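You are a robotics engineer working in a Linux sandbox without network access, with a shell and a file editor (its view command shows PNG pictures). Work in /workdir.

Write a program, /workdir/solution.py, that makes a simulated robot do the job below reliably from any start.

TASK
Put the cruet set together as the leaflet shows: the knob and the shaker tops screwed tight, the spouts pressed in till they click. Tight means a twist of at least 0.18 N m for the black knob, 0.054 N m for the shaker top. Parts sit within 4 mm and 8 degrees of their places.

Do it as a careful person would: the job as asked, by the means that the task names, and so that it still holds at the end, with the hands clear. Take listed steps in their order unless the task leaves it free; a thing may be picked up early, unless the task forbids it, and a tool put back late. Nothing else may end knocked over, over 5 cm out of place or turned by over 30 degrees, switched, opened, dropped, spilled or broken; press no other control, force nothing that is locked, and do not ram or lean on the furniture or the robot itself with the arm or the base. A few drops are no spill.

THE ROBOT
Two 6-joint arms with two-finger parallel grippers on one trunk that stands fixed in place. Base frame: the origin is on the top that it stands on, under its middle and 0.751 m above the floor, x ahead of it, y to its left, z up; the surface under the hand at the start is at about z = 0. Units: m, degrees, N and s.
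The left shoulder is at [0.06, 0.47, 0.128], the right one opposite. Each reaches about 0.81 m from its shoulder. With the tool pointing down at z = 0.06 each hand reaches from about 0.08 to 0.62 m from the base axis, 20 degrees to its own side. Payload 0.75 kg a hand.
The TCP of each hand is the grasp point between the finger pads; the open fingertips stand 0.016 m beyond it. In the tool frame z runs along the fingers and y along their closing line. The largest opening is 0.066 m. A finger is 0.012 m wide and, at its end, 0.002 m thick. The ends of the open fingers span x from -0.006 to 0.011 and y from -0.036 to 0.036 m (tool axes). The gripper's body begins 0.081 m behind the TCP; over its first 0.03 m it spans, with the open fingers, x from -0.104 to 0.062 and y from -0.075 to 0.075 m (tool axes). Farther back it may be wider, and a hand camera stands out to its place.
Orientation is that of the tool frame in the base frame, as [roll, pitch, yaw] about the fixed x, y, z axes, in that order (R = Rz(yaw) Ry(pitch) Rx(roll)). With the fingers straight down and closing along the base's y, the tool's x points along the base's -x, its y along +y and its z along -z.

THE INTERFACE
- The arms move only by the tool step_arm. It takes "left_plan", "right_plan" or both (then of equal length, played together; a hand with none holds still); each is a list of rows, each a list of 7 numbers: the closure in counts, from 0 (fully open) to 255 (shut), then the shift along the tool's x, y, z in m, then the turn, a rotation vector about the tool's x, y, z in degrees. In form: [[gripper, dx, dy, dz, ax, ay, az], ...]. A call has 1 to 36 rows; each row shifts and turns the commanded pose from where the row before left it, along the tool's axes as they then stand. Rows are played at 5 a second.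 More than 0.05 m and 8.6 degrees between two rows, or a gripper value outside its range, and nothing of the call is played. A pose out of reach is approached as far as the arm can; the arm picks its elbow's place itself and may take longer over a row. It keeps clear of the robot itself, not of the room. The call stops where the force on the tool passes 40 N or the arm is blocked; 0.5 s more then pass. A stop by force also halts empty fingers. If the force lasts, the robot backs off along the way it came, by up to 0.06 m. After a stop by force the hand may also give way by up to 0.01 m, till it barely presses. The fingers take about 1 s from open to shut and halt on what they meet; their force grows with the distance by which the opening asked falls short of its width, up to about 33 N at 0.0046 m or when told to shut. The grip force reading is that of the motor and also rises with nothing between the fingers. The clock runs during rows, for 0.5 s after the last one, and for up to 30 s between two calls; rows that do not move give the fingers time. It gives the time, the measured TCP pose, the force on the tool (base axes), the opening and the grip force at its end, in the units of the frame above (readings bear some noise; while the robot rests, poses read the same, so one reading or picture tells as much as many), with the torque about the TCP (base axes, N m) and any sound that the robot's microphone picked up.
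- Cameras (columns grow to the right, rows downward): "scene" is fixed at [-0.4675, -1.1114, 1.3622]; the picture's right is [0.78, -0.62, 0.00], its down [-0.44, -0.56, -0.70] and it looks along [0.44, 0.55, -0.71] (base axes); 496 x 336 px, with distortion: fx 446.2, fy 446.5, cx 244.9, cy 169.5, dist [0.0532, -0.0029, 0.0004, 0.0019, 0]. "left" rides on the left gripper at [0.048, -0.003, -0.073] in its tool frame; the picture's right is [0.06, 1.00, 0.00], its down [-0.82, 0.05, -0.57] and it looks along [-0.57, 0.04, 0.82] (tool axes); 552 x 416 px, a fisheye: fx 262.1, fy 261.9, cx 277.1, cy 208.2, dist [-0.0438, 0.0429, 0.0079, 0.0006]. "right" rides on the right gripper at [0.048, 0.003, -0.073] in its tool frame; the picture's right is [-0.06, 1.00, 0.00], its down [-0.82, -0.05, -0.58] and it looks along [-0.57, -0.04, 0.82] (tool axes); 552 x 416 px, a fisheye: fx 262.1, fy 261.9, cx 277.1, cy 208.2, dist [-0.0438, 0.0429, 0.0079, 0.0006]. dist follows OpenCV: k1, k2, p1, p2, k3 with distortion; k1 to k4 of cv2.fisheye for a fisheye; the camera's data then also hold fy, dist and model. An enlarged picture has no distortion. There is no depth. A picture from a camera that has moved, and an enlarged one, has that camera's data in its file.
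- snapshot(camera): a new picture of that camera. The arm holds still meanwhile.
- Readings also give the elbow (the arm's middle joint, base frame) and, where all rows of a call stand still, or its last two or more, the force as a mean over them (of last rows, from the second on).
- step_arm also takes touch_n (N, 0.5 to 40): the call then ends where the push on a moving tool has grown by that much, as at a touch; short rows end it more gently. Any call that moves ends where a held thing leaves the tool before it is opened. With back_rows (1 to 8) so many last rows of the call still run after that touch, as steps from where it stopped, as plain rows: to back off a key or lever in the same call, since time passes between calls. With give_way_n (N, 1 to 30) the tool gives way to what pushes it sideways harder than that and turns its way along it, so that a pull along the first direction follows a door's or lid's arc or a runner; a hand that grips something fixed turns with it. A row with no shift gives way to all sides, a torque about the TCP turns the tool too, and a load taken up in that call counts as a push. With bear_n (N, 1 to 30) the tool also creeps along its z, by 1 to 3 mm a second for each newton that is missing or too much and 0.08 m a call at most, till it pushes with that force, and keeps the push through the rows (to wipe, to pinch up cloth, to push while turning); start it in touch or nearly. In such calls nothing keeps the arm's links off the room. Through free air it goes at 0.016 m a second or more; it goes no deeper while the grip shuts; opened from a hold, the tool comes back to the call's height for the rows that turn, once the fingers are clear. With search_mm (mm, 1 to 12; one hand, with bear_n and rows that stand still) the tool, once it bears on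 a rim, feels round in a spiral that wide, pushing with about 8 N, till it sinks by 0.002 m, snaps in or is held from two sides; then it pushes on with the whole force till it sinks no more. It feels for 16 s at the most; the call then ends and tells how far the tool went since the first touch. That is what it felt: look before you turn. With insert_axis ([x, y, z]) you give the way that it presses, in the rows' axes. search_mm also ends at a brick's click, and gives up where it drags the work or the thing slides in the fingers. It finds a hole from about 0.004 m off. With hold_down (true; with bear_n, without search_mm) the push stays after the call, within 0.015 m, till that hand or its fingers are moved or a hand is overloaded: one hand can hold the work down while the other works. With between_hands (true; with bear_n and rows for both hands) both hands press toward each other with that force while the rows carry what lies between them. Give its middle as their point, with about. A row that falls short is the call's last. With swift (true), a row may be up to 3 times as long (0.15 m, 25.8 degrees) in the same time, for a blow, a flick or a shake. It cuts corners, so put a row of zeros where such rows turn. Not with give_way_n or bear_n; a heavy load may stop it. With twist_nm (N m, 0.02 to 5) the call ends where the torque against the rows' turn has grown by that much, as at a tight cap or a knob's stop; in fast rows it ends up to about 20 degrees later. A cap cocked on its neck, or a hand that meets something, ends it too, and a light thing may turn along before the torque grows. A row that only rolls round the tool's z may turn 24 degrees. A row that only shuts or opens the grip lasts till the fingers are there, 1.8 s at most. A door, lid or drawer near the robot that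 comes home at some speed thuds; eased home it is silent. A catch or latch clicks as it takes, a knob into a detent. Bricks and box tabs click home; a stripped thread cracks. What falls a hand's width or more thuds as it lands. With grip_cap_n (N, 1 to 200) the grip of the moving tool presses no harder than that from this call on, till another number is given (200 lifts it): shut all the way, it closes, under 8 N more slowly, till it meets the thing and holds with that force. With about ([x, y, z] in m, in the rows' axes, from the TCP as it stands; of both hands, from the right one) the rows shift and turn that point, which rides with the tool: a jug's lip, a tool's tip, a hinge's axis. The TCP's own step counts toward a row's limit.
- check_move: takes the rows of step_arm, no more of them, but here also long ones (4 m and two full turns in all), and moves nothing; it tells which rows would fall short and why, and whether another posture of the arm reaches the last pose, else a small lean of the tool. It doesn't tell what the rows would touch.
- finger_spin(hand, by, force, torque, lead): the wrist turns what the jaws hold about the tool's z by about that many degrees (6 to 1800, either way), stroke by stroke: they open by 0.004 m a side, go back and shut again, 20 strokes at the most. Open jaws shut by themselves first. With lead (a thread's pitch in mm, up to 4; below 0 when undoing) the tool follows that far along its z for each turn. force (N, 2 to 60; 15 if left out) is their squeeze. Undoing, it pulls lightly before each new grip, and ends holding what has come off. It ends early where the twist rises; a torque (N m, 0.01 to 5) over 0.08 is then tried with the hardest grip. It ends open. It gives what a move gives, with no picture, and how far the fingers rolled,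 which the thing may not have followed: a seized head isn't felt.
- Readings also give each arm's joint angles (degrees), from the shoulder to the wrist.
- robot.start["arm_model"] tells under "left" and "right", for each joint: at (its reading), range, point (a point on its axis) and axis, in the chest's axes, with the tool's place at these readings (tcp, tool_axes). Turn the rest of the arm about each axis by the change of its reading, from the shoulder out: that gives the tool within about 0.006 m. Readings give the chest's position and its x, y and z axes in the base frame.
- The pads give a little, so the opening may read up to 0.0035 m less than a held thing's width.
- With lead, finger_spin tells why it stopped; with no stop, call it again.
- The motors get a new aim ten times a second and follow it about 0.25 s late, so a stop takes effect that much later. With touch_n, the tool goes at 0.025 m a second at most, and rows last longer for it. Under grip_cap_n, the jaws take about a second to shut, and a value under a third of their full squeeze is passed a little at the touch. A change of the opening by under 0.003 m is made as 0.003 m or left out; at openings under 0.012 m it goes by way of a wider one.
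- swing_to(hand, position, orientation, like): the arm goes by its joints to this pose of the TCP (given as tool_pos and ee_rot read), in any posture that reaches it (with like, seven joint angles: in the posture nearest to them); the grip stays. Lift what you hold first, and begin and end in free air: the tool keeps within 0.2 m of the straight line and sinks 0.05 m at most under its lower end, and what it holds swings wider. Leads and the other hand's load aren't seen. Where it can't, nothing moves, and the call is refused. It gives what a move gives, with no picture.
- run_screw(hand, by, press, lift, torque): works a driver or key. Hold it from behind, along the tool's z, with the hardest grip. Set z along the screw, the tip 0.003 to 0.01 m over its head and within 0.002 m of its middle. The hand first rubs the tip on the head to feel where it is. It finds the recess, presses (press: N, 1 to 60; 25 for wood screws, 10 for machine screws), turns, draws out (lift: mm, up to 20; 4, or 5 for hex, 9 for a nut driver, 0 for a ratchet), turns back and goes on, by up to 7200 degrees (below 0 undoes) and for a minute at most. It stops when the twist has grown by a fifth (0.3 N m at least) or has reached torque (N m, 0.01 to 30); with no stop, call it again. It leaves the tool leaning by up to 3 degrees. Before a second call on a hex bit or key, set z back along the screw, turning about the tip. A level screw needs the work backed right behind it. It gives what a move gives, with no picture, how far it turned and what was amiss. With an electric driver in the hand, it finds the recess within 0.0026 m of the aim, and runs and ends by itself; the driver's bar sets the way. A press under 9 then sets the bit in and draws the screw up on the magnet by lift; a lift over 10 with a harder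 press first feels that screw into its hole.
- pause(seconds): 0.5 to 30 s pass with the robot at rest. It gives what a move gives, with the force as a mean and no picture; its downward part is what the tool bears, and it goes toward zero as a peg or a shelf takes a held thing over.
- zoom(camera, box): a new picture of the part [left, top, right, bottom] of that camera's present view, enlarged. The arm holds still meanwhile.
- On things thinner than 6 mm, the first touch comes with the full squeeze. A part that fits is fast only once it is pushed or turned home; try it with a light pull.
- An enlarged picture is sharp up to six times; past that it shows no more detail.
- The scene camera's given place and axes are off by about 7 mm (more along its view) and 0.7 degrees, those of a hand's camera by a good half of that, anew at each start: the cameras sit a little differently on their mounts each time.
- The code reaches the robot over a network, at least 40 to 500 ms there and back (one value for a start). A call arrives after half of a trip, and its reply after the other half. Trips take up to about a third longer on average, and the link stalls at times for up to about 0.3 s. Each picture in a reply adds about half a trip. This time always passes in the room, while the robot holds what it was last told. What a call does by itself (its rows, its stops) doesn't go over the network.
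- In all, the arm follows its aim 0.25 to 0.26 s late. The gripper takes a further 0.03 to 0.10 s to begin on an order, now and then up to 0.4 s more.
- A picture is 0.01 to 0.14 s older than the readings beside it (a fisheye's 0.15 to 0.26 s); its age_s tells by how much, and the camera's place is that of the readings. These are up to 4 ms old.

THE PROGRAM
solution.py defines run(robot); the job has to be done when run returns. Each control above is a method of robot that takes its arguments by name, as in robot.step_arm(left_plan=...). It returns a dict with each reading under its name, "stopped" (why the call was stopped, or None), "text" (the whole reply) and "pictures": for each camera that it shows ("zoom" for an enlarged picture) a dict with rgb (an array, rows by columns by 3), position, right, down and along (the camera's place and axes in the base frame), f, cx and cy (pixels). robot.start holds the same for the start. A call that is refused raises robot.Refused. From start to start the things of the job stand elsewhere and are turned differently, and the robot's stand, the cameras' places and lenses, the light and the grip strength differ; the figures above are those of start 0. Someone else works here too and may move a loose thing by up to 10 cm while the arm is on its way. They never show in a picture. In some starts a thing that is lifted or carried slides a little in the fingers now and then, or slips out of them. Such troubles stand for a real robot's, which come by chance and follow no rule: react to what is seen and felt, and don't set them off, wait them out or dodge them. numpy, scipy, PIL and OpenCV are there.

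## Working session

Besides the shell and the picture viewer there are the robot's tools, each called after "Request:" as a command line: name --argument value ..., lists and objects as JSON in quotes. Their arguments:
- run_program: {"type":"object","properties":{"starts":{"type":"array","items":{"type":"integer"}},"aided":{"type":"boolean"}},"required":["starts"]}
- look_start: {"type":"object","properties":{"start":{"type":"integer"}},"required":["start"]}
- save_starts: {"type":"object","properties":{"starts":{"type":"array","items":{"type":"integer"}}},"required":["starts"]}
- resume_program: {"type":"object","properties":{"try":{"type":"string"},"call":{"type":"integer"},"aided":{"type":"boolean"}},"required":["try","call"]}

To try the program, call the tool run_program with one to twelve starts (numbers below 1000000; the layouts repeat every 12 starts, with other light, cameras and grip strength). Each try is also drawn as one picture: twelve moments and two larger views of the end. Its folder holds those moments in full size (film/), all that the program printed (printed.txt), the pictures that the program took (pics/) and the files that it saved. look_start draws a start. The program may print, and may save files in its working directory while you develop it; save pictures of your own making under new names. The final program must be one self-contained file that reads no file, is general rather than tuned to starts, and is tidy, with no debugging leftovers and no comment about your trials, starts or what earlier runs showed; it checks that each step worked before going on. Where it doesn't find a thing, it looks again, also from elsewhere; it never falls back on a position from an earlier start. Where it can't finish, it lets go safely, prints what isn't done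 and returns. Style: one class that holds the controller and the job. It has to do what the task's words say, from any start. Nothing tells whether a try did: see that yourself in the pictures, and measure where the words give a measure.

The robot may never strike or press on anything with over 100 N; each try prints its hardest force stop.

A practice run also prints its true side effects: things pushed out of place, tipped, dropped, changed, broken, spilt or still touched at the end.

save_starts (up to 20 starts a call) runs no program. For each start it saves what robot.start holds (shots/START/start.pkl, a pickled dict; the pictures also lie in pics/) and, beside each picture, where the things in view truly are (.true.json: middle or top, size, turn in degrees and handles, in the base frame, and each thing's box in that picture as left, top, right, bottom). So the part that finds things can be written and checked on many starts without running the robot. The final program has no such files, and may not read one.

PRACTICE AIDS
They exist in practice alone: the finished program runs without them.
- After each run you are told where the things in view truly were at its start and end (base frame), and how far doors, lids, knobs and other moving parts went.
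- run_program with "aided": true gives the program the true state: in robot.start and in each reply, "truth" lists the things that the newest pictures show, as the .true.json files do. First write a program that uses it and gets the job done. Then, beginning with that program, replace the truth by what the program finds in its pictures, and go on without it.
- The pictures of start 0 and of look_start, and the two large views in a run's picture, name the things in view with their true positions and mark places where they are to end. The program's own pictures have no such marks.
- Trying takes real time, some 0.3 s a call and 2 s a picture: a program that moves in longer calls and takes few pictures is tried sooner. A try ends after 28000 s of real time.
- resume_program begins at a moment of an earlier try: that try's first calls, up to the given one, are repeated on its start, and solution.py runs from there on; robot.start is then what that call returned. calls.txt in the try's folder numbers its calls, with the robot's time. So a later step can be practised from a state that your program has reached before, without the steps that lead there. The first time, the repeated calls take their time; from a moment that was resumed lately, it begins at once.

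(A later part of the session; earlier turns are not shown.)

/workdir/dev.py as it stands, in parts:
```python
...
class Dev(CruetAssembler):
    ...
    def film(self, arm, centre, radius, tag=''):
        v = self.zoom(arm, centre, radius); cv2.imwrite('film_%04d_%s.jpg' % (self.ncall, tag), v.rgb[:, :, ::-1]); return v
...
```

Request:
run_program --starts '[100,101,102,103,104,105,106,107,108,109,110,111]' --aided false

```text
start 100: the program ran to its end; ended at 2383 s after 1178 calls; force stops 0; side effects: none; picture: runs/059_start100/film.png
truly, at the start (base frame, m): cruet stand middle [0.286, 0.013, 0.091], turned 90.0 degrees; holed rack middle [0.376, 0.29, 0.036], turned -90.0 degrees; wooden stem middle [0.274, 0.39, 0.058], turned -90.0 degrees; white collar middle [0.269, 0.325, 0.015], turned -90.0 degrees; oil bottle middle [0.416, -0.091, 0.022], turned -179.0 degrees; vinegar bottle middle [0.39, -0.459, 0.022], turned -2.0 degrees; salt caster middle [0.315, -0.171, 0.044], turned -46.0 degrees; pepper caster middle [0.309, -0.27, 0.044], turned -90.0 degrees; sugar caster middle [0.278, -0.352, 0.044], turned 51.0 degrees; mustard pot middle [0.337, -0.325, 0.033], turned -178.0 degrees; blue liner middle [0.25, 0.207, 0.037], turned 76.0 degrees; mustard lid middle [0.171, 0.145, 0.009], turned 139.0 degrees; mustard dipper middle [0.219, -0.34, 0.05], turned -90.0 degrees; black knob middle [0.269, 0.26, 0.027], turned -90.0 degrees; pouring spout middle [0.181, -0.246, 0.022], turned 82.0 degrees; pouring spout middle [0.116, -0.288, 0.012], turned -179.0 degrees
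truly, at the end (base frame, m): cruet stand middle [0.263, 0.009, 0.091], turned -88.0 degrees; holed rack middle [0.263, 0.009, 0.04], turned -88.0 degrees; wooden stem middle [0.276, 0.01, 0.113], turned -10.0 degrees; white collar middle [0.275, 0.01, 0.166], turned -81.0 degrees; oil bottle middle [0.296, 0.082, 0.068], turned -7.0 degrees; vinegar bottle middle [0.299, -0.061, 0.068], turned 84.0 degrees; salt caster middle [0.224, 0.086, 0.048], turned 83.0 degrees; pepper caster middle [0.223, 0.033, 0.048], turned 84.0 degrees; sugar caster middle [0.227, -0.017, 0.048], turned 24.0 degrees; mustard pot middle [0.227, -0.069, 0.037], turned 145.0 degrees; blue liner middle [0.228, -0.069, 0.046], turned -59.0 degrees; mustard lid middle [0.229, -0.069, 0.074], turned 33.0 degrees; mustard dipper middle [0.23, -0.068, 0.078], turned -28.0 degrees; black knob middle [0.275, 0.01, 0.188], turned -175.0 degrees; pouring spout middle [0.296, 0.082, 0.134], turned -153.0 degrees; pouring spout middle [0.299, -0.061, 0.134], turned -9.0 degrees
Setback: the knob is not where it was
The knob is tight at 0.43 N m.
The top 1 is tight at 0.22 N m.
The top 2 is tight at 0.29 N m.
The top 3 is tight at 0.09 N m.
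Setback: the liner is not where it was

start 101: the program ran to its end; ended at 2548 s after 1248 calls; force stops 0; side effects: none; picture: runs/059_start101/film.png
truly, at the start (base frame, m): cruet stand middle [0.227, -0.022, 0.091], turned -169.0 degrees; holed rack middle [0.376, 0.29, 0.036], turned -90.0 degrees; wooden stem middle [0.274, 0.39, 0.058], turned -90.0 degrees; white collar middle [0.237, 0.431, 0.012], turned 90.0 degrees; oil bottle middle [0.445, -0.17, 0.064], turned 165.0 degrees; vinegar bottle middle [0.533, -0.403, 0.022], turned -117.0 degrees; salt caster middle [0.292, -0.195, 0.044], turned -110.0 degrees; pepper caster middle [0.309, -0.27, 0.044], turned -90.0 degrees; sugar caster middle [0.141, -0.275, 0.034], turned -10.0 degrees; mustard pot middle [0.369, -0.335, 0.033], turned -15.0 degrees; blue liner middle [0.211, 0.112, 0.014], turned 0.0 degrees; mustard lid middle [0.192, 0.199, 0.018], turned 73.0 degrees; mustard dipper middle [0.219, -0.34, 0.05], turned -90.0 degrees; black knob middle [0.269, 0.26, 0.027], turned -90.0 degrees; pouring spout middle [0.264, -0.359, 0.022], turned -16.0 degrees; pouring spout middle [0.16, -0.345, 0.011], turned 147.0 degrees
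truly, at the end (base frame, m): cruet stand middle [0.252, -0.004, 0.091], turned -111.0 degrees; holed rack middle [0.252, -0.005, 0.04], turned -110.0 degrees; wooden stem middle [0.262, -0.008, 0.113], turned 131.0 degrees; white collar middle [0.262, -0.008, 0.166], turned -55.0 degrees; oil bottle middle [0.309, 0.049, 0.068], turned -160.0 degrees; vinegar bottle middle [0.26, -0.082, 0.068], turned -80.0 degrees; salt caster middle [0.242, 0.083, 0.048], turned -135.0 degrees; pepper caster middle [0.226, 0.033, 0.048], turned 61.0 degrees; sugar caster middle [0.206, -0.015, 0.048], turned 105.0 degrees; mustard pot middle [0.19, -0.064, 0.037], turned 104.0 degrees; blue liner middle [0.189, -0.064, 0.046], turned 67.0 degrees; mustard lid middle [0.189, -0.065, 0.074], turned 95.0 degrees; mustard dipper middle [0.189, -0.067, 0.078], turned -40.0 degrees; black knob middle [0.263, -0.008, 0.188], turned -84.0 degrees; pouring spout middle [0.309, 0.049, 0.134], turned -39.0 degrees; pouring spout middle [0.26, -0.082, 0.134], turned -96.0 degrees
Setback: the rack does not sit in its place
The knob is tight at 0.36 N m.
The top 1 is tight at 0.15 N m.
The top 2 is tight at 0.09 N m.
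The top 3 is tight at 0.10 N m.

start 102: the program ran to its end; ended at 2883 s after 1205 calls; force stops 0; side effects: none; picture: runs/059_start102/film.png
truly, at the start (base frame, m): cruet stand middle [0.309, 0.0, 0.091], turned -90.0 degrees; holed rack middle [0.376, 0.29, 0.036], turned -90.0 degrees; wooden stem middle [0.274, 0.39, 0.058], turned -90.0 degrees; white collar middle [0.258, 0.282, 0.015], turned -91.0 degrees; oil bottle middle [0.434, -0.207, 0.064], turned 3.0 degrees; vinegar bottle middle [0.437, -0.372, 0.064], turned -140.0 degrees; salt caster middle [0.287, -0.2, 0.044], turned -105.0 degrees; pepper caster middle [0.345, -0.254, 0.044], turned 169.0 degrees; sugar caster middle [0.303, -0.339, 0.044], turned -94.0 degrees; mustard pot middle [0.399, -0.271, 0.033], turned -94.0 degrees; blue liner middle [0.274, 0.19, 0.037], turned -90.0 degrees; mustard lid middle [0.185, 0.204, 0.018], turned -39.0 degrees; mustard dipper middle [0.214, -0.327, 0.05], turned -94.0 degrees; black knob middle [0.173, 0.121, 0.017], turned -8.0 degrees; pouring spout middle [0.136, -0.262, 0.012], turned 11.0 degrees; pouring spout middle [0.249, -0.324, 0.022], turned 76.0 degrees
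truly, at the end (base frame, m): cruet stand middle [0.24, -0.018, 0.091], turned -98.0 degrees; holed rack middle [0.241, -0.019, 0.04], turned -98.0 degrees; wooden stem middle [0.252, -0.02, 0.113], turned -67.0 degrees; white collar middle [0.252, -0.02, 0.166], turned 178.0 degrees; oil bottle middle [0.285, 0.048, 0.068], turned 91.0 degrees; vinegar bottle middle [0.266, -0.092, 0.068], turned -43.0 degrees; salt caster middle [0.214, 0.063, 0.048], turned 153.0 degrees; pepper caster middle [0.208, 0.012, 0.048], turned -75.0 degrees; sugar caster middle [0.199, -0.038, 0.048], turned -122.0 degrees; mustard pot middle [0.192, -0.093, 0.037], turned 8.0 degrees; blue liner middle [0.191, -0.093, 0.046], turned -141.0 degrees; mustard lid middle [0.192, -0.093, 0.074], turned 38.0 degrees; mustard dipper middle [0.191, -0.094, 0.078], turned -43.0 degrees; black knob middle [0.252, -0.02, 0.188], turned 91.0 degrees; pouring spout middle [0.285, 0.048, 0.134], turned 39.0 degrees; pouring spout middle [0.266, -0.092, 0.134], turned -30.0 degrees
Setback: the left arm was stopped: stopped in row 5 (left hand): the held thing left the tool; the commanded pose is now the measured one
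The knob is tight at 0.44 N m.
The top 1 is tight at 0.14 N m.
The top 2 is tight at 0.19 N m.
The top 3 is tight at 0.09 N m.

start 103: the program ran to its end; ended at 2563 s after 1201 calls; force stops 0; side effects: none; picture: runs/059_start103/film.png
truly, at the start (base frame, m): cruet stand middle [0.352, -0.019, 0.091], turned -177.0 degrees; holed rack middle [0.376, 0.29, 0.036], turned -90.0 degrees; wooden stem middle [0.274, 0.39, 0.058], turned -90.0 degrees; white collar middle [0.28, 0.316, 0.015], turned -1.0 degrees; oil bottle middle [0.43, -0.182, 0.064], turned -113.0 degrees; vinegar bottle middle [0.343, -0.459, 0.022], turned -4.0 degrees; salt caster middle [0.422, -0.32, 0.044], turned 110.0 degrees; pepper caster middle [0.303, -0.258, 0.044], turned -88.0 degrees; sugar caster middle [0.271, -0.325, 0.044], turned -63.0 degrees; mustard pot middle [0.425, -0.256, 0.033], turned -171.0 degrees; blue liner middle [0.274, 0.19, 0.037], turned -90.0 degrees; mustard lid middle [0.18, 0.187, 0.018], turned -71.0 degrees; mustard dipper middle [0.219, -0.34, 0.05], turned -90.0 degrees; black knob middle [0.269, 0.26, 0.027], turned -90.0 degrees; pouring spout middle [0.219, -0.2, 0.038], turned -90.0 degrees; pouring spout middle [0.161, -0.247, 0.016], turned -90.0 degrees
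truly, at the end (base frame, m): cruet stand middle [0.252, 0.01, 0.091], turned -95.0 degrees; holed rack middle [0.252, 0.01, 0.04], turned -95.0 degrees; wooden stem middle [0.264, 0.009, 0.113], turned 148.0 degrees; white collar middle [0.264, 0.009, 0.166], turned -87.0 degrees; oil bottle middle [0.294, 0.078, 0.068], turned -158.0 degrees; vinegar bottle middle [0.278, -0.064, 0.068], turned 96.0 degrees; salt caster middle [0.221, 0.091, 0.048], turned 116.0 degrees; pepper caster middle [0.215, 0.04, 0.048], turned 50.0 degrees; sugar caster middle [0.212, -0.013, 0.048], turned -102.0 degrees; mustard pot middle [0.208, -0.064, 0.037], turned -167.0 degrees; blue liner middle [0.207, -0.064, 0.046], turned -70.0 degrees; mustard lid middle [0.208, -0.063, 0.074], turned -44.0 degrees; mustard dipper middle [0.207, -0.064, 0.078], turned -32.0 degrees; black knob middle [0.264, 0.009, 0.188], turned -69.0 degrees; pouring spout middle [0.278, -0.064, 0.134], turned -91.0 degrees; pouring spout middle [0.294, 0.078, 0.134], turned -149.0 degrees
The knob is tight at 0.33 N m.
Setback: the right arm was stopped: stopped in row 5 (right hand): the held thing left the tool; the commanded pose is now the measured one
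The top 1 is tight at 0.10 N m.
The top 2 is tight at 0.15 N m.
The top 3 is tight at 0.10 N m.

start 104: the program ran to its end; ended at 2813 s after 1253 calls; force stops 0; side effects: none; picture: runs/059_start104/film.png
truly, at the start (base frame, m): cruet stand middle [0.325, -0.028, 0.091], turned 3.0 degrees; holed rack middle [0.376, 0.29, 0.036], turned -90.0 degrees; wooden stem middle [0.274, 0.39, 0.058], turned -90.0 degrees; white collar middle [0.269, 0.325, 0.015], turned -90.0 degrees; oil bottle middle [0.437, -0.18, 0.064], turned -179.0 degrees; vinegar bottle middle [0.427, -0.347, 0.064], turned 121.0 degrees; salt caster middle [0.336, -0.126, 0.03], turned 169.0 degrees; pepper caster middle [0.323, -0.259, 0.044], turned -37.0 degrees; sugar caster middle [0.315, -0.316, 0.044], turned -92.0 degrees; mustard pot middle [0.399, -0.27, 0.033], turned -90.0 degrees; blue liner middle [0.234, 0.169, 0.037], turned 18.0 degrees; mustard lid middle [0.187, 0.157, 0.018], turned 178.0 degrees; mustard dipper middle [0.219, -0.34, 0.05], turned -90.0 degrees; black knob middle [0.269, 0.26, 0.027], turned -90.0 degrees; pouring spout middle [0.257, -0.267, 0.022], turned 108.0 degrees; pouring spout middle [0.182, -0.286, 0.022], turned -110.0 degrees
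truly, at the end (base frame, m): cruet stand middle [0.249, 0.024, 0.091], turned -99.0 degrees; holed rack middle [0.249, 0.024, 0.04], turned -99.0 degrees; wooden stem middle [0.261, 0.022, 0.113], turned -90.0 degrees; white collar middle [0.261, 0.022, 0.166], turned -63.0 degrees; oil bottle middle [0.293, 0.089, 0.068], turned -16.0 degrees; vinegar bottle middle [0.273, -0.049, 0.068], turned 157.0 degrees; salt caster middle [0.223, 0.108, 0.048], turned 162.0 degrees; pepper caster middle [0.214, 0.057, 0.048], turned 105.0 degrees; sugar caster middle [0.207, 0.005, 0.048], turned -137.0 degrees; mustard pot middle [0.201, -0.048, 0.037], turned -145.0 degrees; blue liner middle [0.2, -0.048, 0.046], turned -1.0 degrees; mustard lid middle [0.201, -0.048, 0.074], turned 102.0 degrees; mustard dipper middle [0.199, -0.048, 0.078], turned -34.0 degrees; black knob middle [0.261, 0.022, 0.188], turned -83.0 degrees; pouring spout middle [0.293, 0.089, 0.134], turned 19.0 degrees; pouring spout middle [0.273, -0.049, 0.134], turned 74.0 degrees
The knob is tight at 0.41 N m.
The top 1 is tight at 0.15 N m.
The top 2 is tight at 0.15 N m.
The top 3 is tight at 0.12 N m.

start 105: the program ran to its end; ended at 1123 s after 510 calls; force stops 0; side effects: none; picture: runs/059_start105/film.png
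truly, at the start (base frame, m): cruet stand middle [0.335, 0.007, 0.091], turned 167.0 degrees; holed rack middle [0.376, 0.29, 0.036], turned -90.0 degrees; wooden stem middle [0.274, 0.39, 0.058], turned -90.0 degrees; white collar middle [0.269, 0.325, 0.015], turned -90.0 degrees; oil bottle middle [0.396, -0.234, 0.064], turned -35.0 degrees; vinegar bottle middle [0.425, -0.309, 0.064], turned 22.0 degrees; salt caster middle [0.298, -0.438, 0.018], turned -1.0 degrees; pepper caster middle [0.399, -0.384, 0.044], turned 30.0 degrees; sugar caster middle [0.304, -0.303, 0.044], turned 95.0 degrees; mustard pot middle [0.464, -0.143, 0.027], turned 25.0 degrees; blue liner middle [0.233, 0.183, 0.037], turned 19.0 degrees; mustard lid middle [0.17, 0.205, 0.013], turned 52.0 degrees; mustard dipper middle [0.219, -0.34, 0.05], turned -90.0 degrees; black knob middle [0.269, 0.26, 0.027], turned -90.0 degrees; pouring spout middle [0.265, -0.212, 0.022], turned 29.0 degrees; pouring spout middle [0.171, -0.339, 0.013], turned -139.0 degrees
truly, at the end (base frame, m): cruet stand middle [0.249, -0.029, 0.091], turned -95.0 degrees; holed rack middle [0.249, -0.028, 0.04], turned -95.0 degrees; wooden stem middle [0.261, -0.03, 0.113], turned -64.0 degrees; white collar middle [0.261, -0.03, 0.166], turned -46.0 degrees; oil bottle middle [0.376, -0.207, 0.064], turned -34.0 degrees; vinegar bottle middle [0.425, -0.309, 0.064], turned 22.0 degrees; salt caster middle [0.298, -0.438, 0.018], turned -1.0 degrees; pepper caster middle [0.399, -0.384, 0.044], turned 30.0 degrees; sugar caster middle [0.304, -0.303, 0.044], turned 95.0 degrees; mustard pot middle [0.464, -0.143, 0.027], turned 25.0 degrees; blue liner middle [0.233, 0.183, 0.037], turned 19.0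 degrees; mustard lid middle [0.17, 0.205, 0.013], turned 52.0 degrees; mustard dipper middle [0.219, -0.34, 0.05], turned -90.0 degrees; black knob middle [0.261, -0.03, 0.188], turned -59.0 degrees; pouring spout middle [0.265, -0.212, 0.022], turned 29.0 degrees; pouring spout middle [0.171, -0.34, 0.013], turned -93.0 degrees
Setback: the rack is not where it was
Setback: the rack does not go into its place
The knob is tight at 0.34 N m.
Setback: no free way for the right arm
Setback: no free way for the right arm
Setback: no free way for the right arm
Setback: no free way for the right arm
Setback: no free way for the right arm
Setback: no free way for the right arm
Giving up (too many setbacks). Not in place: oil, vinegar, spout 1, spout 2, salt, pepper, sugar, top 1, top 2, top 3, pot, liner, lid, dipper.

start 106: the program ran to its end; ended at 2983 s after 1207 calls; force stops 0; side effects: none; picture: runs/059_start106/film.png
truly, at the start (base frame, m): cruet stand middle [0.253, -0.004, 0.091], turned 155.0 degrees; holed rack middle [0.376, 0.29, 0.036], turned -90.0 degrees; wooden stem middle [0.274, 0.39, 0.058], turned -90.0 degrees; white collar middle [0.269, 0.325, 0.015], turned -90.0 degrees; oil bottle middle [0.38, -0.264, 0.064], turned 164.0 degrees; vinegar bottle middle [0.354, -0.171, 0.064], turned 94.0 degrees; salt caster middle [0.499, -0.172, 0.018], turned -92.0 degrees; pepper caster middle [0.321, -0.283, 0.044], turned -175.0 degrees; sugar caster middle [0.309, -0.345, 0.044], turned -90.0 degrees; mustard pot middle [0.495, -0.289, 0.018], turned 84.0 degrees; blue liner middle [0.274, 0.19, 0.037], turned -90.0 degrees; mustard lid middle [0.209, 0.19, 0.018], turned -90.0 degrees; mustard dipper middle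 [0.219, -0.34, 0.05], turned -90.0 degrees; black knob middle [0.269, 0.26, 0.027], turned -90.0 degrees; pouring spout middle [0.261, -0.289, 0.022], turned 164.0 degrees; pouring spout middle [0.122, -0.289, 0.012], turned -54.0 degrees
truly, at the end (base frame, m): cruet stand middle [0.264, 0.022, 0.091], turned -102.0 degrees; holed rack middle [0.264, 0.023, 0.04], turned -102.0 degrees; wooden stem middle [0.276, 0.019, 0.113], turned -92.0 degrees; white collar middle [0.276, 0.02, 0.166], turned -56.0 degrees; oil bottle middle [0.311, 0.084, 0.068], turned -175.0 degrees; vinegar bottle middle [0.283, -0.053, 0.068], turned 156.0 degrees; salt caster middle [0.244, 0.108, 0.048], turned -5.0 degrees; pepper caster middle [0.232, 0.057, 0.048], turned -28.0 degrees; sugar caster middle [0.22, 0.007, 0.048], turned -117.0 degrees; mustard pot middle [0.21, -0.047, 0.037], turned 24.0 degrees; blue liner middle [0.21, -0.046, 0.046], turned -132.0 degrees; mustard lid middle [0.21, -0.046, 0.074], turned -140.0 degrees; mustard dipper middle [0.209, -0.047, 0.078], turned -32.0 degrees; black knob middle [0.276, 0.02, 0.188], turned -82.0 degrees; pouring spout middle [0.283, -0.053, 0.134], turned -32.0 degrees; pouring spout middle [0.311, 0.084, 0.134], turned -71.0 degrees
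The knob is tight at 0.33 N m.
Setback: the left arm was stopped: stopped in row 7 (left hand): the held thing left the tool; the commanded pose is now the measured one
The top 1 is tight at 0.17 N m.
The top 2 is tight at 0.14 N m.
The top 3 is tight at 0.22 N m.

start 107: the program ran to its end; ended at 2609 s after 1149 calls; force stops 0; side effects: none; picture: runs/059_start107/film.png
truly, at the start (base frame, m): cruet stand middle [0.225, 0.011, 0.091], turned 20.0 degrees; holed rack middle [0.376, 0.29, 0.036], turned -90.0 degrees; wooden stem middle [0.274, 0.39, 0.058], turned -90.0 degrees; white collar middle [0.269, 0.325, 0.015], turned -90.0 degrees; oil bottle middle [0.399, -0.195, 0.064], turned -90.0 degrees; vinegar bottle middle [0.38, -0.363, 0.064], turned 177.0 degrees; salt caster middle [0.316, -0.159, 0.044], turned -160.0 degrees; pepper caster middle [0.335, -0.227, 0.044], turned -75.0 degrees; sugar caster middle [0.283, -0.326, 0.044], turned -7.0 degrees; mustard pot middle [0.398, -0.248, 0.033], turned 90.0 degrees; blue liner middle [0.413, 0.107, 0.014], turned 179.0 degrees; mustard lid middle [0.169, 0.165, 0.012], turned 59.0 degrees; mustard dipper middle [0.219, -0.34, 0.05], turned -90.0 degrees; black knob middle [0.258, 0.235, 0.027], turned 74.0 degrees; pouring spout middle [0.148, -0.219, 0.012], turned 122.0 degrees; pouring spout middle [0.157, -0.323, 0.012], turned -147.0 degrees
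truly, at the end (base frame, m): cruet stand middle [0.254, 0.019, 0.091], turned -95.0 degrees; holed rack middle [0.255, 0.019, 0.04], turned -95.0 degrees; wooden stem middle [0.266, 0.018, 0.113], turned -84.0 degrees; white collar middle [0.266, 0.018, 0.166], turned 170.0 degrees; oil bottle middle [0.294, 0.086, 0.068], turned -65.0 degrees; vinegar bottle middle [0.281, -0.054, 0.068], turned -150.0 degrees; salt caster middle [0.223, 0.101, 0.048], turned 166.0 degrees; pepper caster middle [0.218, 0.05, 0.048], turned 52.0 degrees; sugar caster middle [0.214, -0.002, 0.048], turned -51.0 degrees; mustard pot middle [0.21, -0.054, 0.037], turned -155.0 degrees; blue liner middle [0.21, -0.054, 0.046], turned -157.0 degrees; mustard lid middle [0.21, -0.054, 0.074], turned 109.0 degrees; mustard dipper middle [0.209, -0.052, 0.078], turned -27.0 degrees; black knob middle [0.266, 0.018, 0.188], turned 91.0 degrees; pouring spout middle [0.294, 0.086, 0.134], turned 144.0 degrees; pouring spout middle [0.281, -0.054, 0.134], turned -128.0 degrees
The knob is tight at 0.39 N m.
The top 1 is tight at 0.17 N m.
The top 2 is tight at 0.14 N m.
The top 3 is tight at 0.10 N m.

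start 108: the program ran to its end; ended at 2552 s after 1211 calls; force stops 0; side effects: none; picture: runs/059_start108/film.png
truly, at the start (base frame, m): cruet stand middle [0.282, 0.007, 0.091], turned -92.0 degrees; holed rack middle [0.376, 0.29, 0.036], turned -90.0 degrees; wooden stem middle [0.274, 0.39, 0.058], turned -90.0 degrees; white collar middle [0.269, 0.325, 0.015], turned -90.0 degrees; oil bottle middle [0.419, -0.165, 0.064], turned 56.0 degrees; vinegar bottle middle [0.437, -0.453, 0.022], turned -177.0 degrees; salt caster middle [0.339, -0.18, 0.044], turned -75.0 degrees; pepper caster middle [0.324, -0.256, 0.044], turned 153.0 degrees; sugar caster middle [0.12, -0.344, 0.018], turned -87.0 degrees; mustard pot middle [0.49, -0.246, 0.018], turned -88.0 degrees; blue liner middle [0.257, 0.211, 0.037], turned 113.0 degrees; mustard lid middle [0.205, 0.168, 0.018], turned -93.0 degrees; mustard dipper middle [0.219, -0.34, 0.05], turned -90.0 degrees; black knob middle [0.269, 0.26, 0.027], turned -90.0 degrees; pouring spout middle [0.285, -0.339, 0.022], turned -114.0 degrees; pouring spout middle [0.251, -0.241, 0.022], turned 102.0 degrees
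truly, at the end (base frame, m): cruet stand middle [0.261, 0.01, 0.091], turned -95.0 degrees; holed rack middle [0.26, 0.01, 0.04], turned -94.0 degrees; wooden stem middle [0.273, 0.009, 0.113], turned -13.0 degrees; white collar middle [0.273, 0.009, 0.166], turned -168.0 degrees; oil bottle middle [0.301, 0.079, 0.068], turned 95.0 degrees; vinegar bottle middle [0.29, -0.063, 0.068], turned -175.0 degrees; salt caster middle [0.227, 0.092, 0.048], turned 60.0 degrees; pepper caster middle [0.223, 0.038, 0.048], turned 142.0 degrees; sugar caster middle [0.219, -0.013, 0.048], turned -119.0 degrees; mustard pot middle [0.218, -0.066, 0.037], turned -57.0 degrees; blue liner middle [0.217, -0.065, 0.046], turned 27.0 degrees; mustard lid middle [0.219, -0.065, 0.074], turned -116.0 degrees; mustard dipper middle [0.22, -0.064, 0.078], turned -43.0 degrees; black knob middle [0.273, 0.009, 0.188], turned 179.0 degrees; pouring spout middle [0.29, -0.063, 0.134], turned -133.0 degrees; pouring spout middle [0.301, 0.079, 0.134], turned -42.0 degrees
Setback: the stand is not at the work place
The knob is tight at 0.34 N m.
The top 1 is tight at 0.15 N m.
The top 2 is tight at 0.24 N m.
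The top 3 is tight at 0.12 N m.

start 109: the program ran to its end; ended at 2745 s after 1242 calls; force stops 0; side effects: none; picture: runs/059_start109/film.png
truly, at the start (base frame, m): cruet stand middle [0.335, -0.004, 0.091], turned -163.0 degrees; holed rack middle [0.376, 0.29, 0.036], turned -90.0 degrees; wooden stem middle [0.274, 0.39, 0.058], turned -90.0 degrees; white collar middle [0.269, 0.325, 0.015], turned -90.0 degrees; oil bottle middle [0.353, -0.172, 0.064], turned -134.0 degrees; vinegar bottle middle [0.418, -0.348, 0.064], turned 60.0 degrees; salt caster middle [0.271, -0.201, 0.044], turned 145.0 degrees; pepper caster middle [0.309, -0.27, 0.044], turned -90.0 degrees; sugar caster middle [0.299, -0.336, 0.044], turned -114.0 degrees; mustard pot middle [0.365, -0.278, 0.033], turned -49.0 degrees; blue liner middle [0.256, 0.185, 0.037], turned -23.0 degrees; mustard lid middle [0.171, 0.198, 0.013], turned -78.0 degrees; mustard dipper middle [0.219, -0.34, 0.05], turned -90.0 degrees; black knob middle [0.269, 0.26, 0.027], turned -90.0 degrees; pouring spout middle [0.177, -0.253, 0.022], turned -141.0 degrees; pouring spout middle [0.132, -0.282, 0.012], turned 179.0 degrees
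truly, at the end (base frame, m): cruet stand middle [0.256, 0.018, 0.091], turned -96.0 degrees; holed rack middle [0.256, 0.017, 0.04], turned -96.0 degrees; wooden stem middle [0.268, 0.017, 0.113], turned -85.0 degrees; white collar middle [0.268, 0.016, 0.166], turned -61.0 degrees; oil bottle middle [0.299, 0.085, 0.068], turned -105.0 degrees; vinegar bottle middle [0.283, -0.055, 0.068], turned 58.0 degrees; salt caster middle [0.226, 0.099, 0.048], turned -99.0 degrees; pepper caster middle [0.22, 0.048, 0.048], turned 49.0 degrees; sugar caster middle [0.214, -0.006, 0.048], turned 48.0 degrees; mustard pot middle [0.209, -0.055, 0.037], turned 70.0 degrees; blue liner middle [0.209, -0.054, 0.046], turned -80.0 degrees; mustard lid middle [0.209, -0.053, 0.074], turned 18.0 degrees; mustard dipper middle [0.209, -0.053, 0.078], turned -34.0 degrees; black knob middle [0.268, 0.016, 0.188], turned -177.0 degrees; pouring spout middle [0.283, -0.055, 0.134], turned -61.0 degrees; pouring spout middle [0.299, 0.085, 0.134], turned 178.0 degrees
The knob is tight at 0.35 N m.
Setback: the vinegar is not where it was
The top 1 is tight at 0.18 N m.
The top 2 is tight at 0.14 N m.
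The top 3 is tight at 0.08 N m.
Setback: the lid cannot be seen over its place
Setback: the lid cannot be seen over its place
Setback: the lid does not sit in its place

start 110: the program ran to its end; ended at 2373 s after 1181 calls; force stops 0; side effects: none; picture: runs/059_start110/film.png
truly, at the start (base frame, m): cruet stand middle [0.31, -0.005, 0.091], turned -91.0 degrees; holed rack middle [0.376, 0.29, 0.036], turned -90.0 degrees; wooden stem middle [0.274, 0.39, 0.058], turned -90.0 degrees; white collar middle [0.269, 0.325, 0.015], turned -90.0 degrees; oil bottle middle [0.429, -0.174, 0.064], turned -40.0 degrees; vinegar bottle middle [0.374, -0.46, 0.022], turned 4.0 degrees; salt caster middle [0.442, -0.348, 0.044], turned 52.0 degrees; pepper caster middle [0.309, -0.27, 0.044], turned -90.0 degrees; sugar caster middle [0.309, -0.345, 0.044], turned -90.0 degrees; mustard pot middle [0.343, -0.174, 0.033], turned 115.0 degrees; blue liner middle [0.245, 0.178, 0.037], turned 74.0 degrees; mustard lid middle [0.169, 0.148, 0.009], turned 55.0 degrees; mustard dipper middle [0.219, -0.34, 0.05], turned -90.0 degrees; black knob middle [0.269, 0.26, 0.027], turned -90.0 degrees; pouring spout middle [0.257, -0.276, 0.022], turned 69.0 degrees; pouring spout middle [0.142, -0.349, 0.012], turned 161.0 degrees
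truly, at the end (base frame, m): cruet stand middle [0.264, 0.014, 0.091], turned -96.0 degrees; holed rack middle [0.265, 0.013, 0.04], turned -96.0 degrees; wooden stem middle [0.276, 0.012, 0.113], turned 93.0 degrees; white collar middle [0.276, 0.012, 0.166], turned -68.0 degrees; oil bottle middle [0.308, 0.08, 0.068], turned 3.0 degrees; vinegar bottle middle [0.292, -0.06, 0.068], turned 59.0 degrees; salt caster middle [0.237, 0.095, 0.048], turned -149.0 degrees; pepper caster middle [0.229, 0.045, 0.048], turned 70.0 degrees; sugar caster middle [0.225, -0.009, 0.048], turned 25.0 degrees; mustard pot middle [0.22, -0.06, 0.037], turned 92.0 degrees; blue liner middle [0.22, -0.059, 0.047], turned 68.0 degrees; mustard lid middle [0.22, -0.059, 0.075], turned -93.0 degrees; mustard dipper middle [0.219, -0.059, 0.079], turned -123.0 degrees; black knob middle [0.276, 0.012, 0.188], turned -73.0 degrees; pouring spout middle [0.308, 0.08, 0.134], turned -130.0 degrees; pouring spout middle [0.292, -0.06, 0.134], turned 130.0 degrees
The knob is tight at 0.35 N m.
The top 1 is tight at 0.11 N m.
The top 2 is tight at 0.17 N m.
The top 3 is tight at 0.10 N m.

start 111: the program ran to its end; ended at 2961 s after 1287 calls; force stops 0; side effects: none; picture: runs/059_start111/film.png
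truly, at the start (base frame, m): cruet stand middle [0.277, -0.002, 0.091], turned -177.0 degrees; holed rack middle [0.376, 0.29, 0.036], turned -90.0 degrees; wooden stem middle [0.274, 0.39, 0.058], turned -90.0 degrees; white collar middle [0.261, 0.338, 0.015], turned 42.0 degrees; oil bottle middle [0.344, -0.281, 0.064], turned -106.0 degrees; vinegar bottle middle [0.399, -0.345, 0.064], turned -90.0 degrees; salt caster middle [0.33, -0.18, 0.044], turned -137.0 degrees; pepper caster middle [0.432, -0.258, 0.044], turned 62.0 degrees; sugar caster middle [0.131, -0.326, 0.018], turned -92.0 degrees; mustard pot middle [0.337, -0.36, 0.033], turned -9.0 degrees; blue liner middle [0.272, 0.204, 0.037], turned -39.0 degrees; mustard lid middle [0.21, 0.163, 0.018], turned 120.0 degrees; mustard dipper middle [0.219, -0.34, 0.05], turned -90.0 degrees; black knob middle [0.269, 0.26, 0.027], turned -90.0 degrees; pouring spout middle [0.169, -0.245, 0.013], turned -130.0 degrees; pouring spout middle [0.252, -0.21, 0.022], turned 87.0 degrees
truly, at the end (base frame, m): cruet stand middle [0.256, 0.025, 0.091], turned -154.0 degrees; holed rack middle [0.256, 0.025, 0.04], turned -154.0 degrees; wooden stem middle [0.262, 0.014, 0.113], turned -143.0 degrees; white collar middle [0.262, 0.014, 0.166], turned 13.0 degrees; oil bottle middle [0.335, 0.025, 0.068], turned -109.0 degrees; vinegar bottle middle [0.208, -0.036, 0.068], turned -56.0 degrees; salt caster middle [0.309, 0.094, 0.048], turned -29.0 degrees; pepper caster middle [0.263, 0.072, 0.048], turned 28.0 degrees; sugar caster middle [0.217, 0.048, 0.048], turned 89.0 degrees; mustard pot middle [0.169, 0.027, 0.037], turned 101.0 degrees; blue liner middle [0.168, 0.027, 0.046], turned -55.0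 degrees; mustard lid middle [0.17, 0.027, 0.074], turned -27.0 degrees; mustard dipper middle [0.17, 0.026, 0.078], turned -14.0 degrees; black knob middle [0.261, 0.014, 0.188], turned -141.0 degrees; pouring spout middle [0.208, -0.036, 0.134], turned -156.0 degrees; pouring spout middle [0.335, 0.025, 0.134], turned -88.0 degrees
Setback: the stand is not where it was
The knob is tight at 0.46 N m.
Setback: no free way for the right arm
Setback: the top 1 cannot be seen over its place
Setback: the top 1 cannot be seen over its place
The top 1 is tight at 0.17 N m.
Setback: the top 2 cannot be seen over its place
The top 2 is tight at 0.12 N m.
The top 3 is tight at 0.28 N m.
```

```bash
cd /workdir && cp solution.py final_v1.py; python3 - <<'E'
import cv2,glob
im=cv2.imread('runs/059_start100/film.png'); print(im.shape)
print([ (f.split('/')[-1],cv2.imread(f).shape) for f in sorted(glob.glob('runs/059_start100/film/*'))][-2:])
E
ls runs/059_start105 runs/059_start105/pics | tail -30; tail -45 runs/059_start105/calls.txt
```

```text
(1000, 1280, 3)
[('10_1995s.png', (400, 640, 3)), ('11_2383s.png', (400, 640, 3))]
505_zoom.json
505_zoom.png
509_zoom.json
509_zoom.png
511_zoom.json
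511_zoom.png
515_right.json
515_right.png
522_zoom.json
522_zoom.png
525_zoom.json
525_zoom.png
527_zoom.json
527_zoom.png
529_zoom.json
529_zoom.png
532_zoom.json
532_zoom.png
538_right.json
538_right.png
542_zoom.json
542_zoom.png
544_zoom.json
544_zoom.png
548_zoom.json
548_zoom.png
551_zoom.json
551_zoom.png
555_right.json
555_right.png
466 1029.1 s snapshot
467 1030.9 s step_arm
468 1032.7 s step_arm
469 1033.9 s step_arm
470 1036.1 s step_arm
471 1038.3 s step_arm
472 1041.0 s step_arm
473 1041.1 s zoom
474 1044.8 s step_arm
475 1044.9 s zoom
476 1049.9 s step_arm
477 1050.0 s zoom
478 1057.5 s step_arm
479 1057.6 s zoom
480 1063.2 s step_arm
481 1064.2 s step_arm
482 1064.3 s zoom
483 1065.7 s step_arm
484 1067.5 s step_arm
485 1068.5 s step_arm
486 1069.9 s step_arm
487 1071.6 s step_arm
488 1071.7 s snapshot
489 1074.8 s pause
490 1077.2 s step_arm
491 1081.0 s step_arm
492 1081.1 s zoom
493 1085.4 s step_arm
494 1085.4 s zoom
495 1090.8 s step_arm
496 1093.2 s pause
497 1096.7 s step_arm
498 1096.8 s zoom
499 1100.2 s step_arm
500 1100.3 s zoom
501 1105.7 s step_arm
502 1108.0 s pause
503 1110.3 s step_arm
504 1110.4 s snapshot
505 1112.2 s step_arm
506 1114.0 s step_arm
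507 1115.2 s step_arm
508 1117.4 s step_arm
509 1119.4 s step_arm
510 1122.6 s step_arm
```

View /workdir/runs/059_start105/film.png

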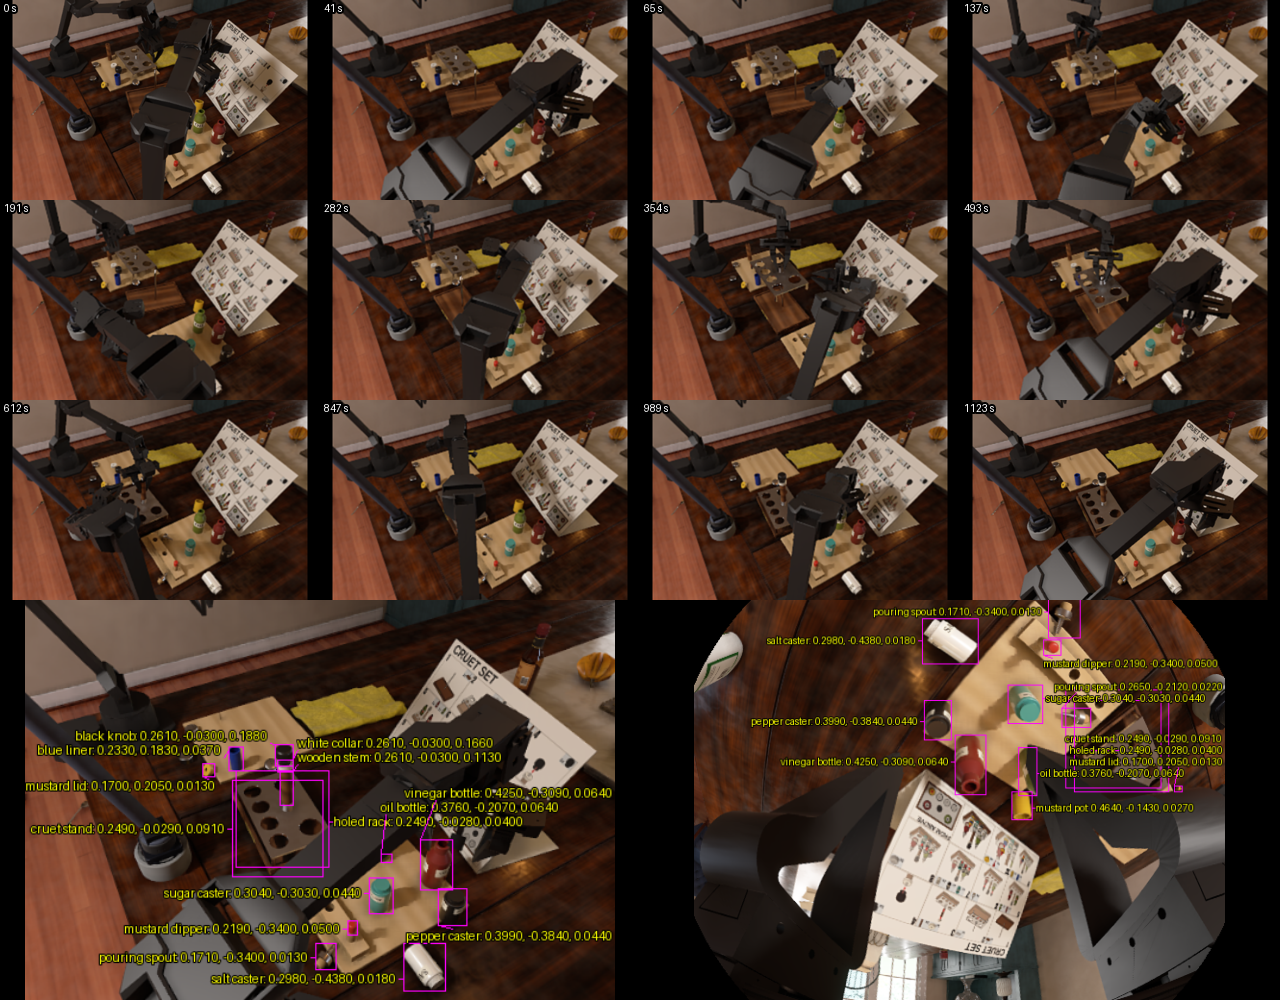

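```bash
cd /workdir && sed -n '/def joint_path/,/def picture_frame/p' src/b_motion.py | sed '/def level_routes/,/yield corners/d'
```

```text
    def joint_path(self, arm, corners, step):
        """Evenly spaced postures along straight joint moves."""
        legs = [np.linspace(a, b, 30, endpoint=False) for a, b in zip(corners, corners[1:])]
        return self.paced(arm, np.vstack(legs + [corners[-1]]), step)

    @staticmethod
    def shifted(arm, q, shift):
        """A posture with the hand shifted: straight if the arm can, else raised by the shoulder."""
        position, frame = forward(arm, q)
        moved, slack = inverse(arm, position + shift, frame)
        if slack > 0 and abs(moved - q).max() < 70 * DEG:
            return moved
        reach = max(norm((position - arm.shoulder)[:2]), 0.25)
        return np.maximum(q - np.eye(6)[1] * norm(shift) / reach, JOINT_LOW)


    def route_choices(self, arm, start, goal, plain):
        """Corners of ways between two postures: first plain ones over the top, then random ones; level ones for a wide load."""
        if arm.held and not arm.held.thing.shape.turned:
            yield from self.level_routes(arm, start, goal, plain)
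            return
        for up, down in sorted(itertools.product((0, 0.05, 0.11, 0.19), repeat=2), key=sum) * plain:
            yield [start, self.shifted(arm, start, up * UP), self.shifted(arm, goal, down * UP), goal]
        backs = -forward(arm, np.array([start, goal]))[1][:, :, 2]
        for _ in range(100):
            ways = unit(UP + backs * self.random.uniform(0, 1.5, (2, 1)) + self.random.normal(0, 0.35, (2, 3)))
            out, down = ways * self.random.uniform(0.02, 0.15, (2, 1))
            middle = start + self.random.uniform(0.2, 0.8, 6) * (goal - start) + self.random.normal(0, 12 * DEG, 6)
            middle = np.clip(self.shifted(arm, middle, self.random.uniform(0.05, 0.25) * UP), JOINT_LOW, JOINT_HIGH)
            yield [start, self.shifted(arm, start, out), middle, self.shifted(arm, goal, down), goal]

    def find_route(self, arm, goal, margin, plain=True):
        """The first way to a posture that keeps the margin, else the roomiest; its room is 1 at the margin and 0 at the least."""
        start, balls, solids = self.joints(arm), self.moving_balls(arm), self.obstacles(arm)
        ends = self.clearance(arm, np.array([start, goal]), balls, solids, margin) - 1.5 * MM
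        tips, best = forward(arm, np.array([start, goal]))[0], Record(room=-np.inf, corners=[start, goal])
        for corners in self.route_choices(arm, start, goal, plain):
            path = self.joint_path(arm, corners, 0.01)
            away = np.maximum(norm(forward(arm, path)[0][:, None] - tips), 0.1 * norm(path[:, None] - [start, goal]))
            least = np.minimum((ends + 0.04 * away).min(1), 0.006)
            wanted = np.minimum((ends + 0.15 * away).min(1), margin - 1e-6)
            room = ((self.clearance(arm, path, balls, solids, margin) - least) / (wanted - least + 1e-5)).min()
            if room > best.room:
                best = Record(room=room, corners=corners)
            if room >= 1:
                break
        return best

    def drive(self, arm, corners, step):
        """Follow a way through free air, more slowly where it is narrow."""
        path = np.vstack([corners[0], self.joint_path(arm, corners, 0.005)])
        gaps = self.clearance(arm, path, self.moving_balls(arm), self.obstacles(arm))
        steps = np.clip(1.3 * ndimage.minimum_filter1d(gaps, 7), 0.007, step)
        self.anchor(arm)
        self.follow(arm, self.paced(arm, path, ndimage.uniform_filter1d(steps, 5)[1:]))

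    @staticmethod
    def rest_posture(arm):
        side = SIDE[arm.name]
        return inverse(arm, np.array([0.3, 0.42 * side, 0.3]), tool_frame(-0.7 * side, 0.15))[0]

    def gap_to_other(self, arm, path):
        return self.clearance(arm, path, self.moving_balls(arm), self.arm_solids(arm.other)).min()

    def make_way(self, arm):
        """Send an idle arm to its rest if it has a free way there; tells whether it went."""
        if arm.held or self.at_rest(arm):
            return False
        route = self.find_route(arm, self.rest_posture(arm), 0.025)
        if route.room > 0:
            self.drive(arm, route.corners, 0.033)
        return route.room > 0

    def try_travel(self, arm, goal, margin=0.025, step=0.033):
        """Go to a posture round all that is known, moving the other arm away if need be; tells whether there was a way."""
        for plain in (True, False, False):
            try:
                route = self.find_route(arm, goal, margin, plain)
                gap = self.gap_to_other(arm, self.joint_path(arm, route.corners, 0.02))
                if (gap < 0.025 or route.room < 0.7) and self.make_way(arm.other):
                    route, gap = self.find_route(arm, goal, margin, plain), 0
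                if route.room > 0 and (gap > -0.01 or arm.other.held):
                    self.drive(arm, route.corners, step)
                    return True
            except Setback:
                if self.reply["stopped"]:
                    raise
        return False

    def travel(self, arm, goal, margin=0.025, step=0.033):
        if not self.try_travel(arm, goal, margin, step):
            raise Setback("no free way for the %s arm" % arm.name)

    def at_rest(self, arm):
        return norm(self.joints(arm) - self.rest_posture(arm)) < 5 * DEG

    def rest(self, arm, margin=0.025):
        if not self.at_rest(arm):
            self.travel(arm, self.rest_posture(arm), margin)

    def withdraw(self, arm):
        """Lift a hand out of the things on the table."""
        lift = 0.19 - self.pose(arm)[0][2]
        if lift > 0.02:
            self.travel(arm, self.shifted(arm, self.joints(arm), lift * UP), step=0.02)

    # ------------------------------------------------------------------ pictures

    @staticmethod
    def picture_frame(picture):
```

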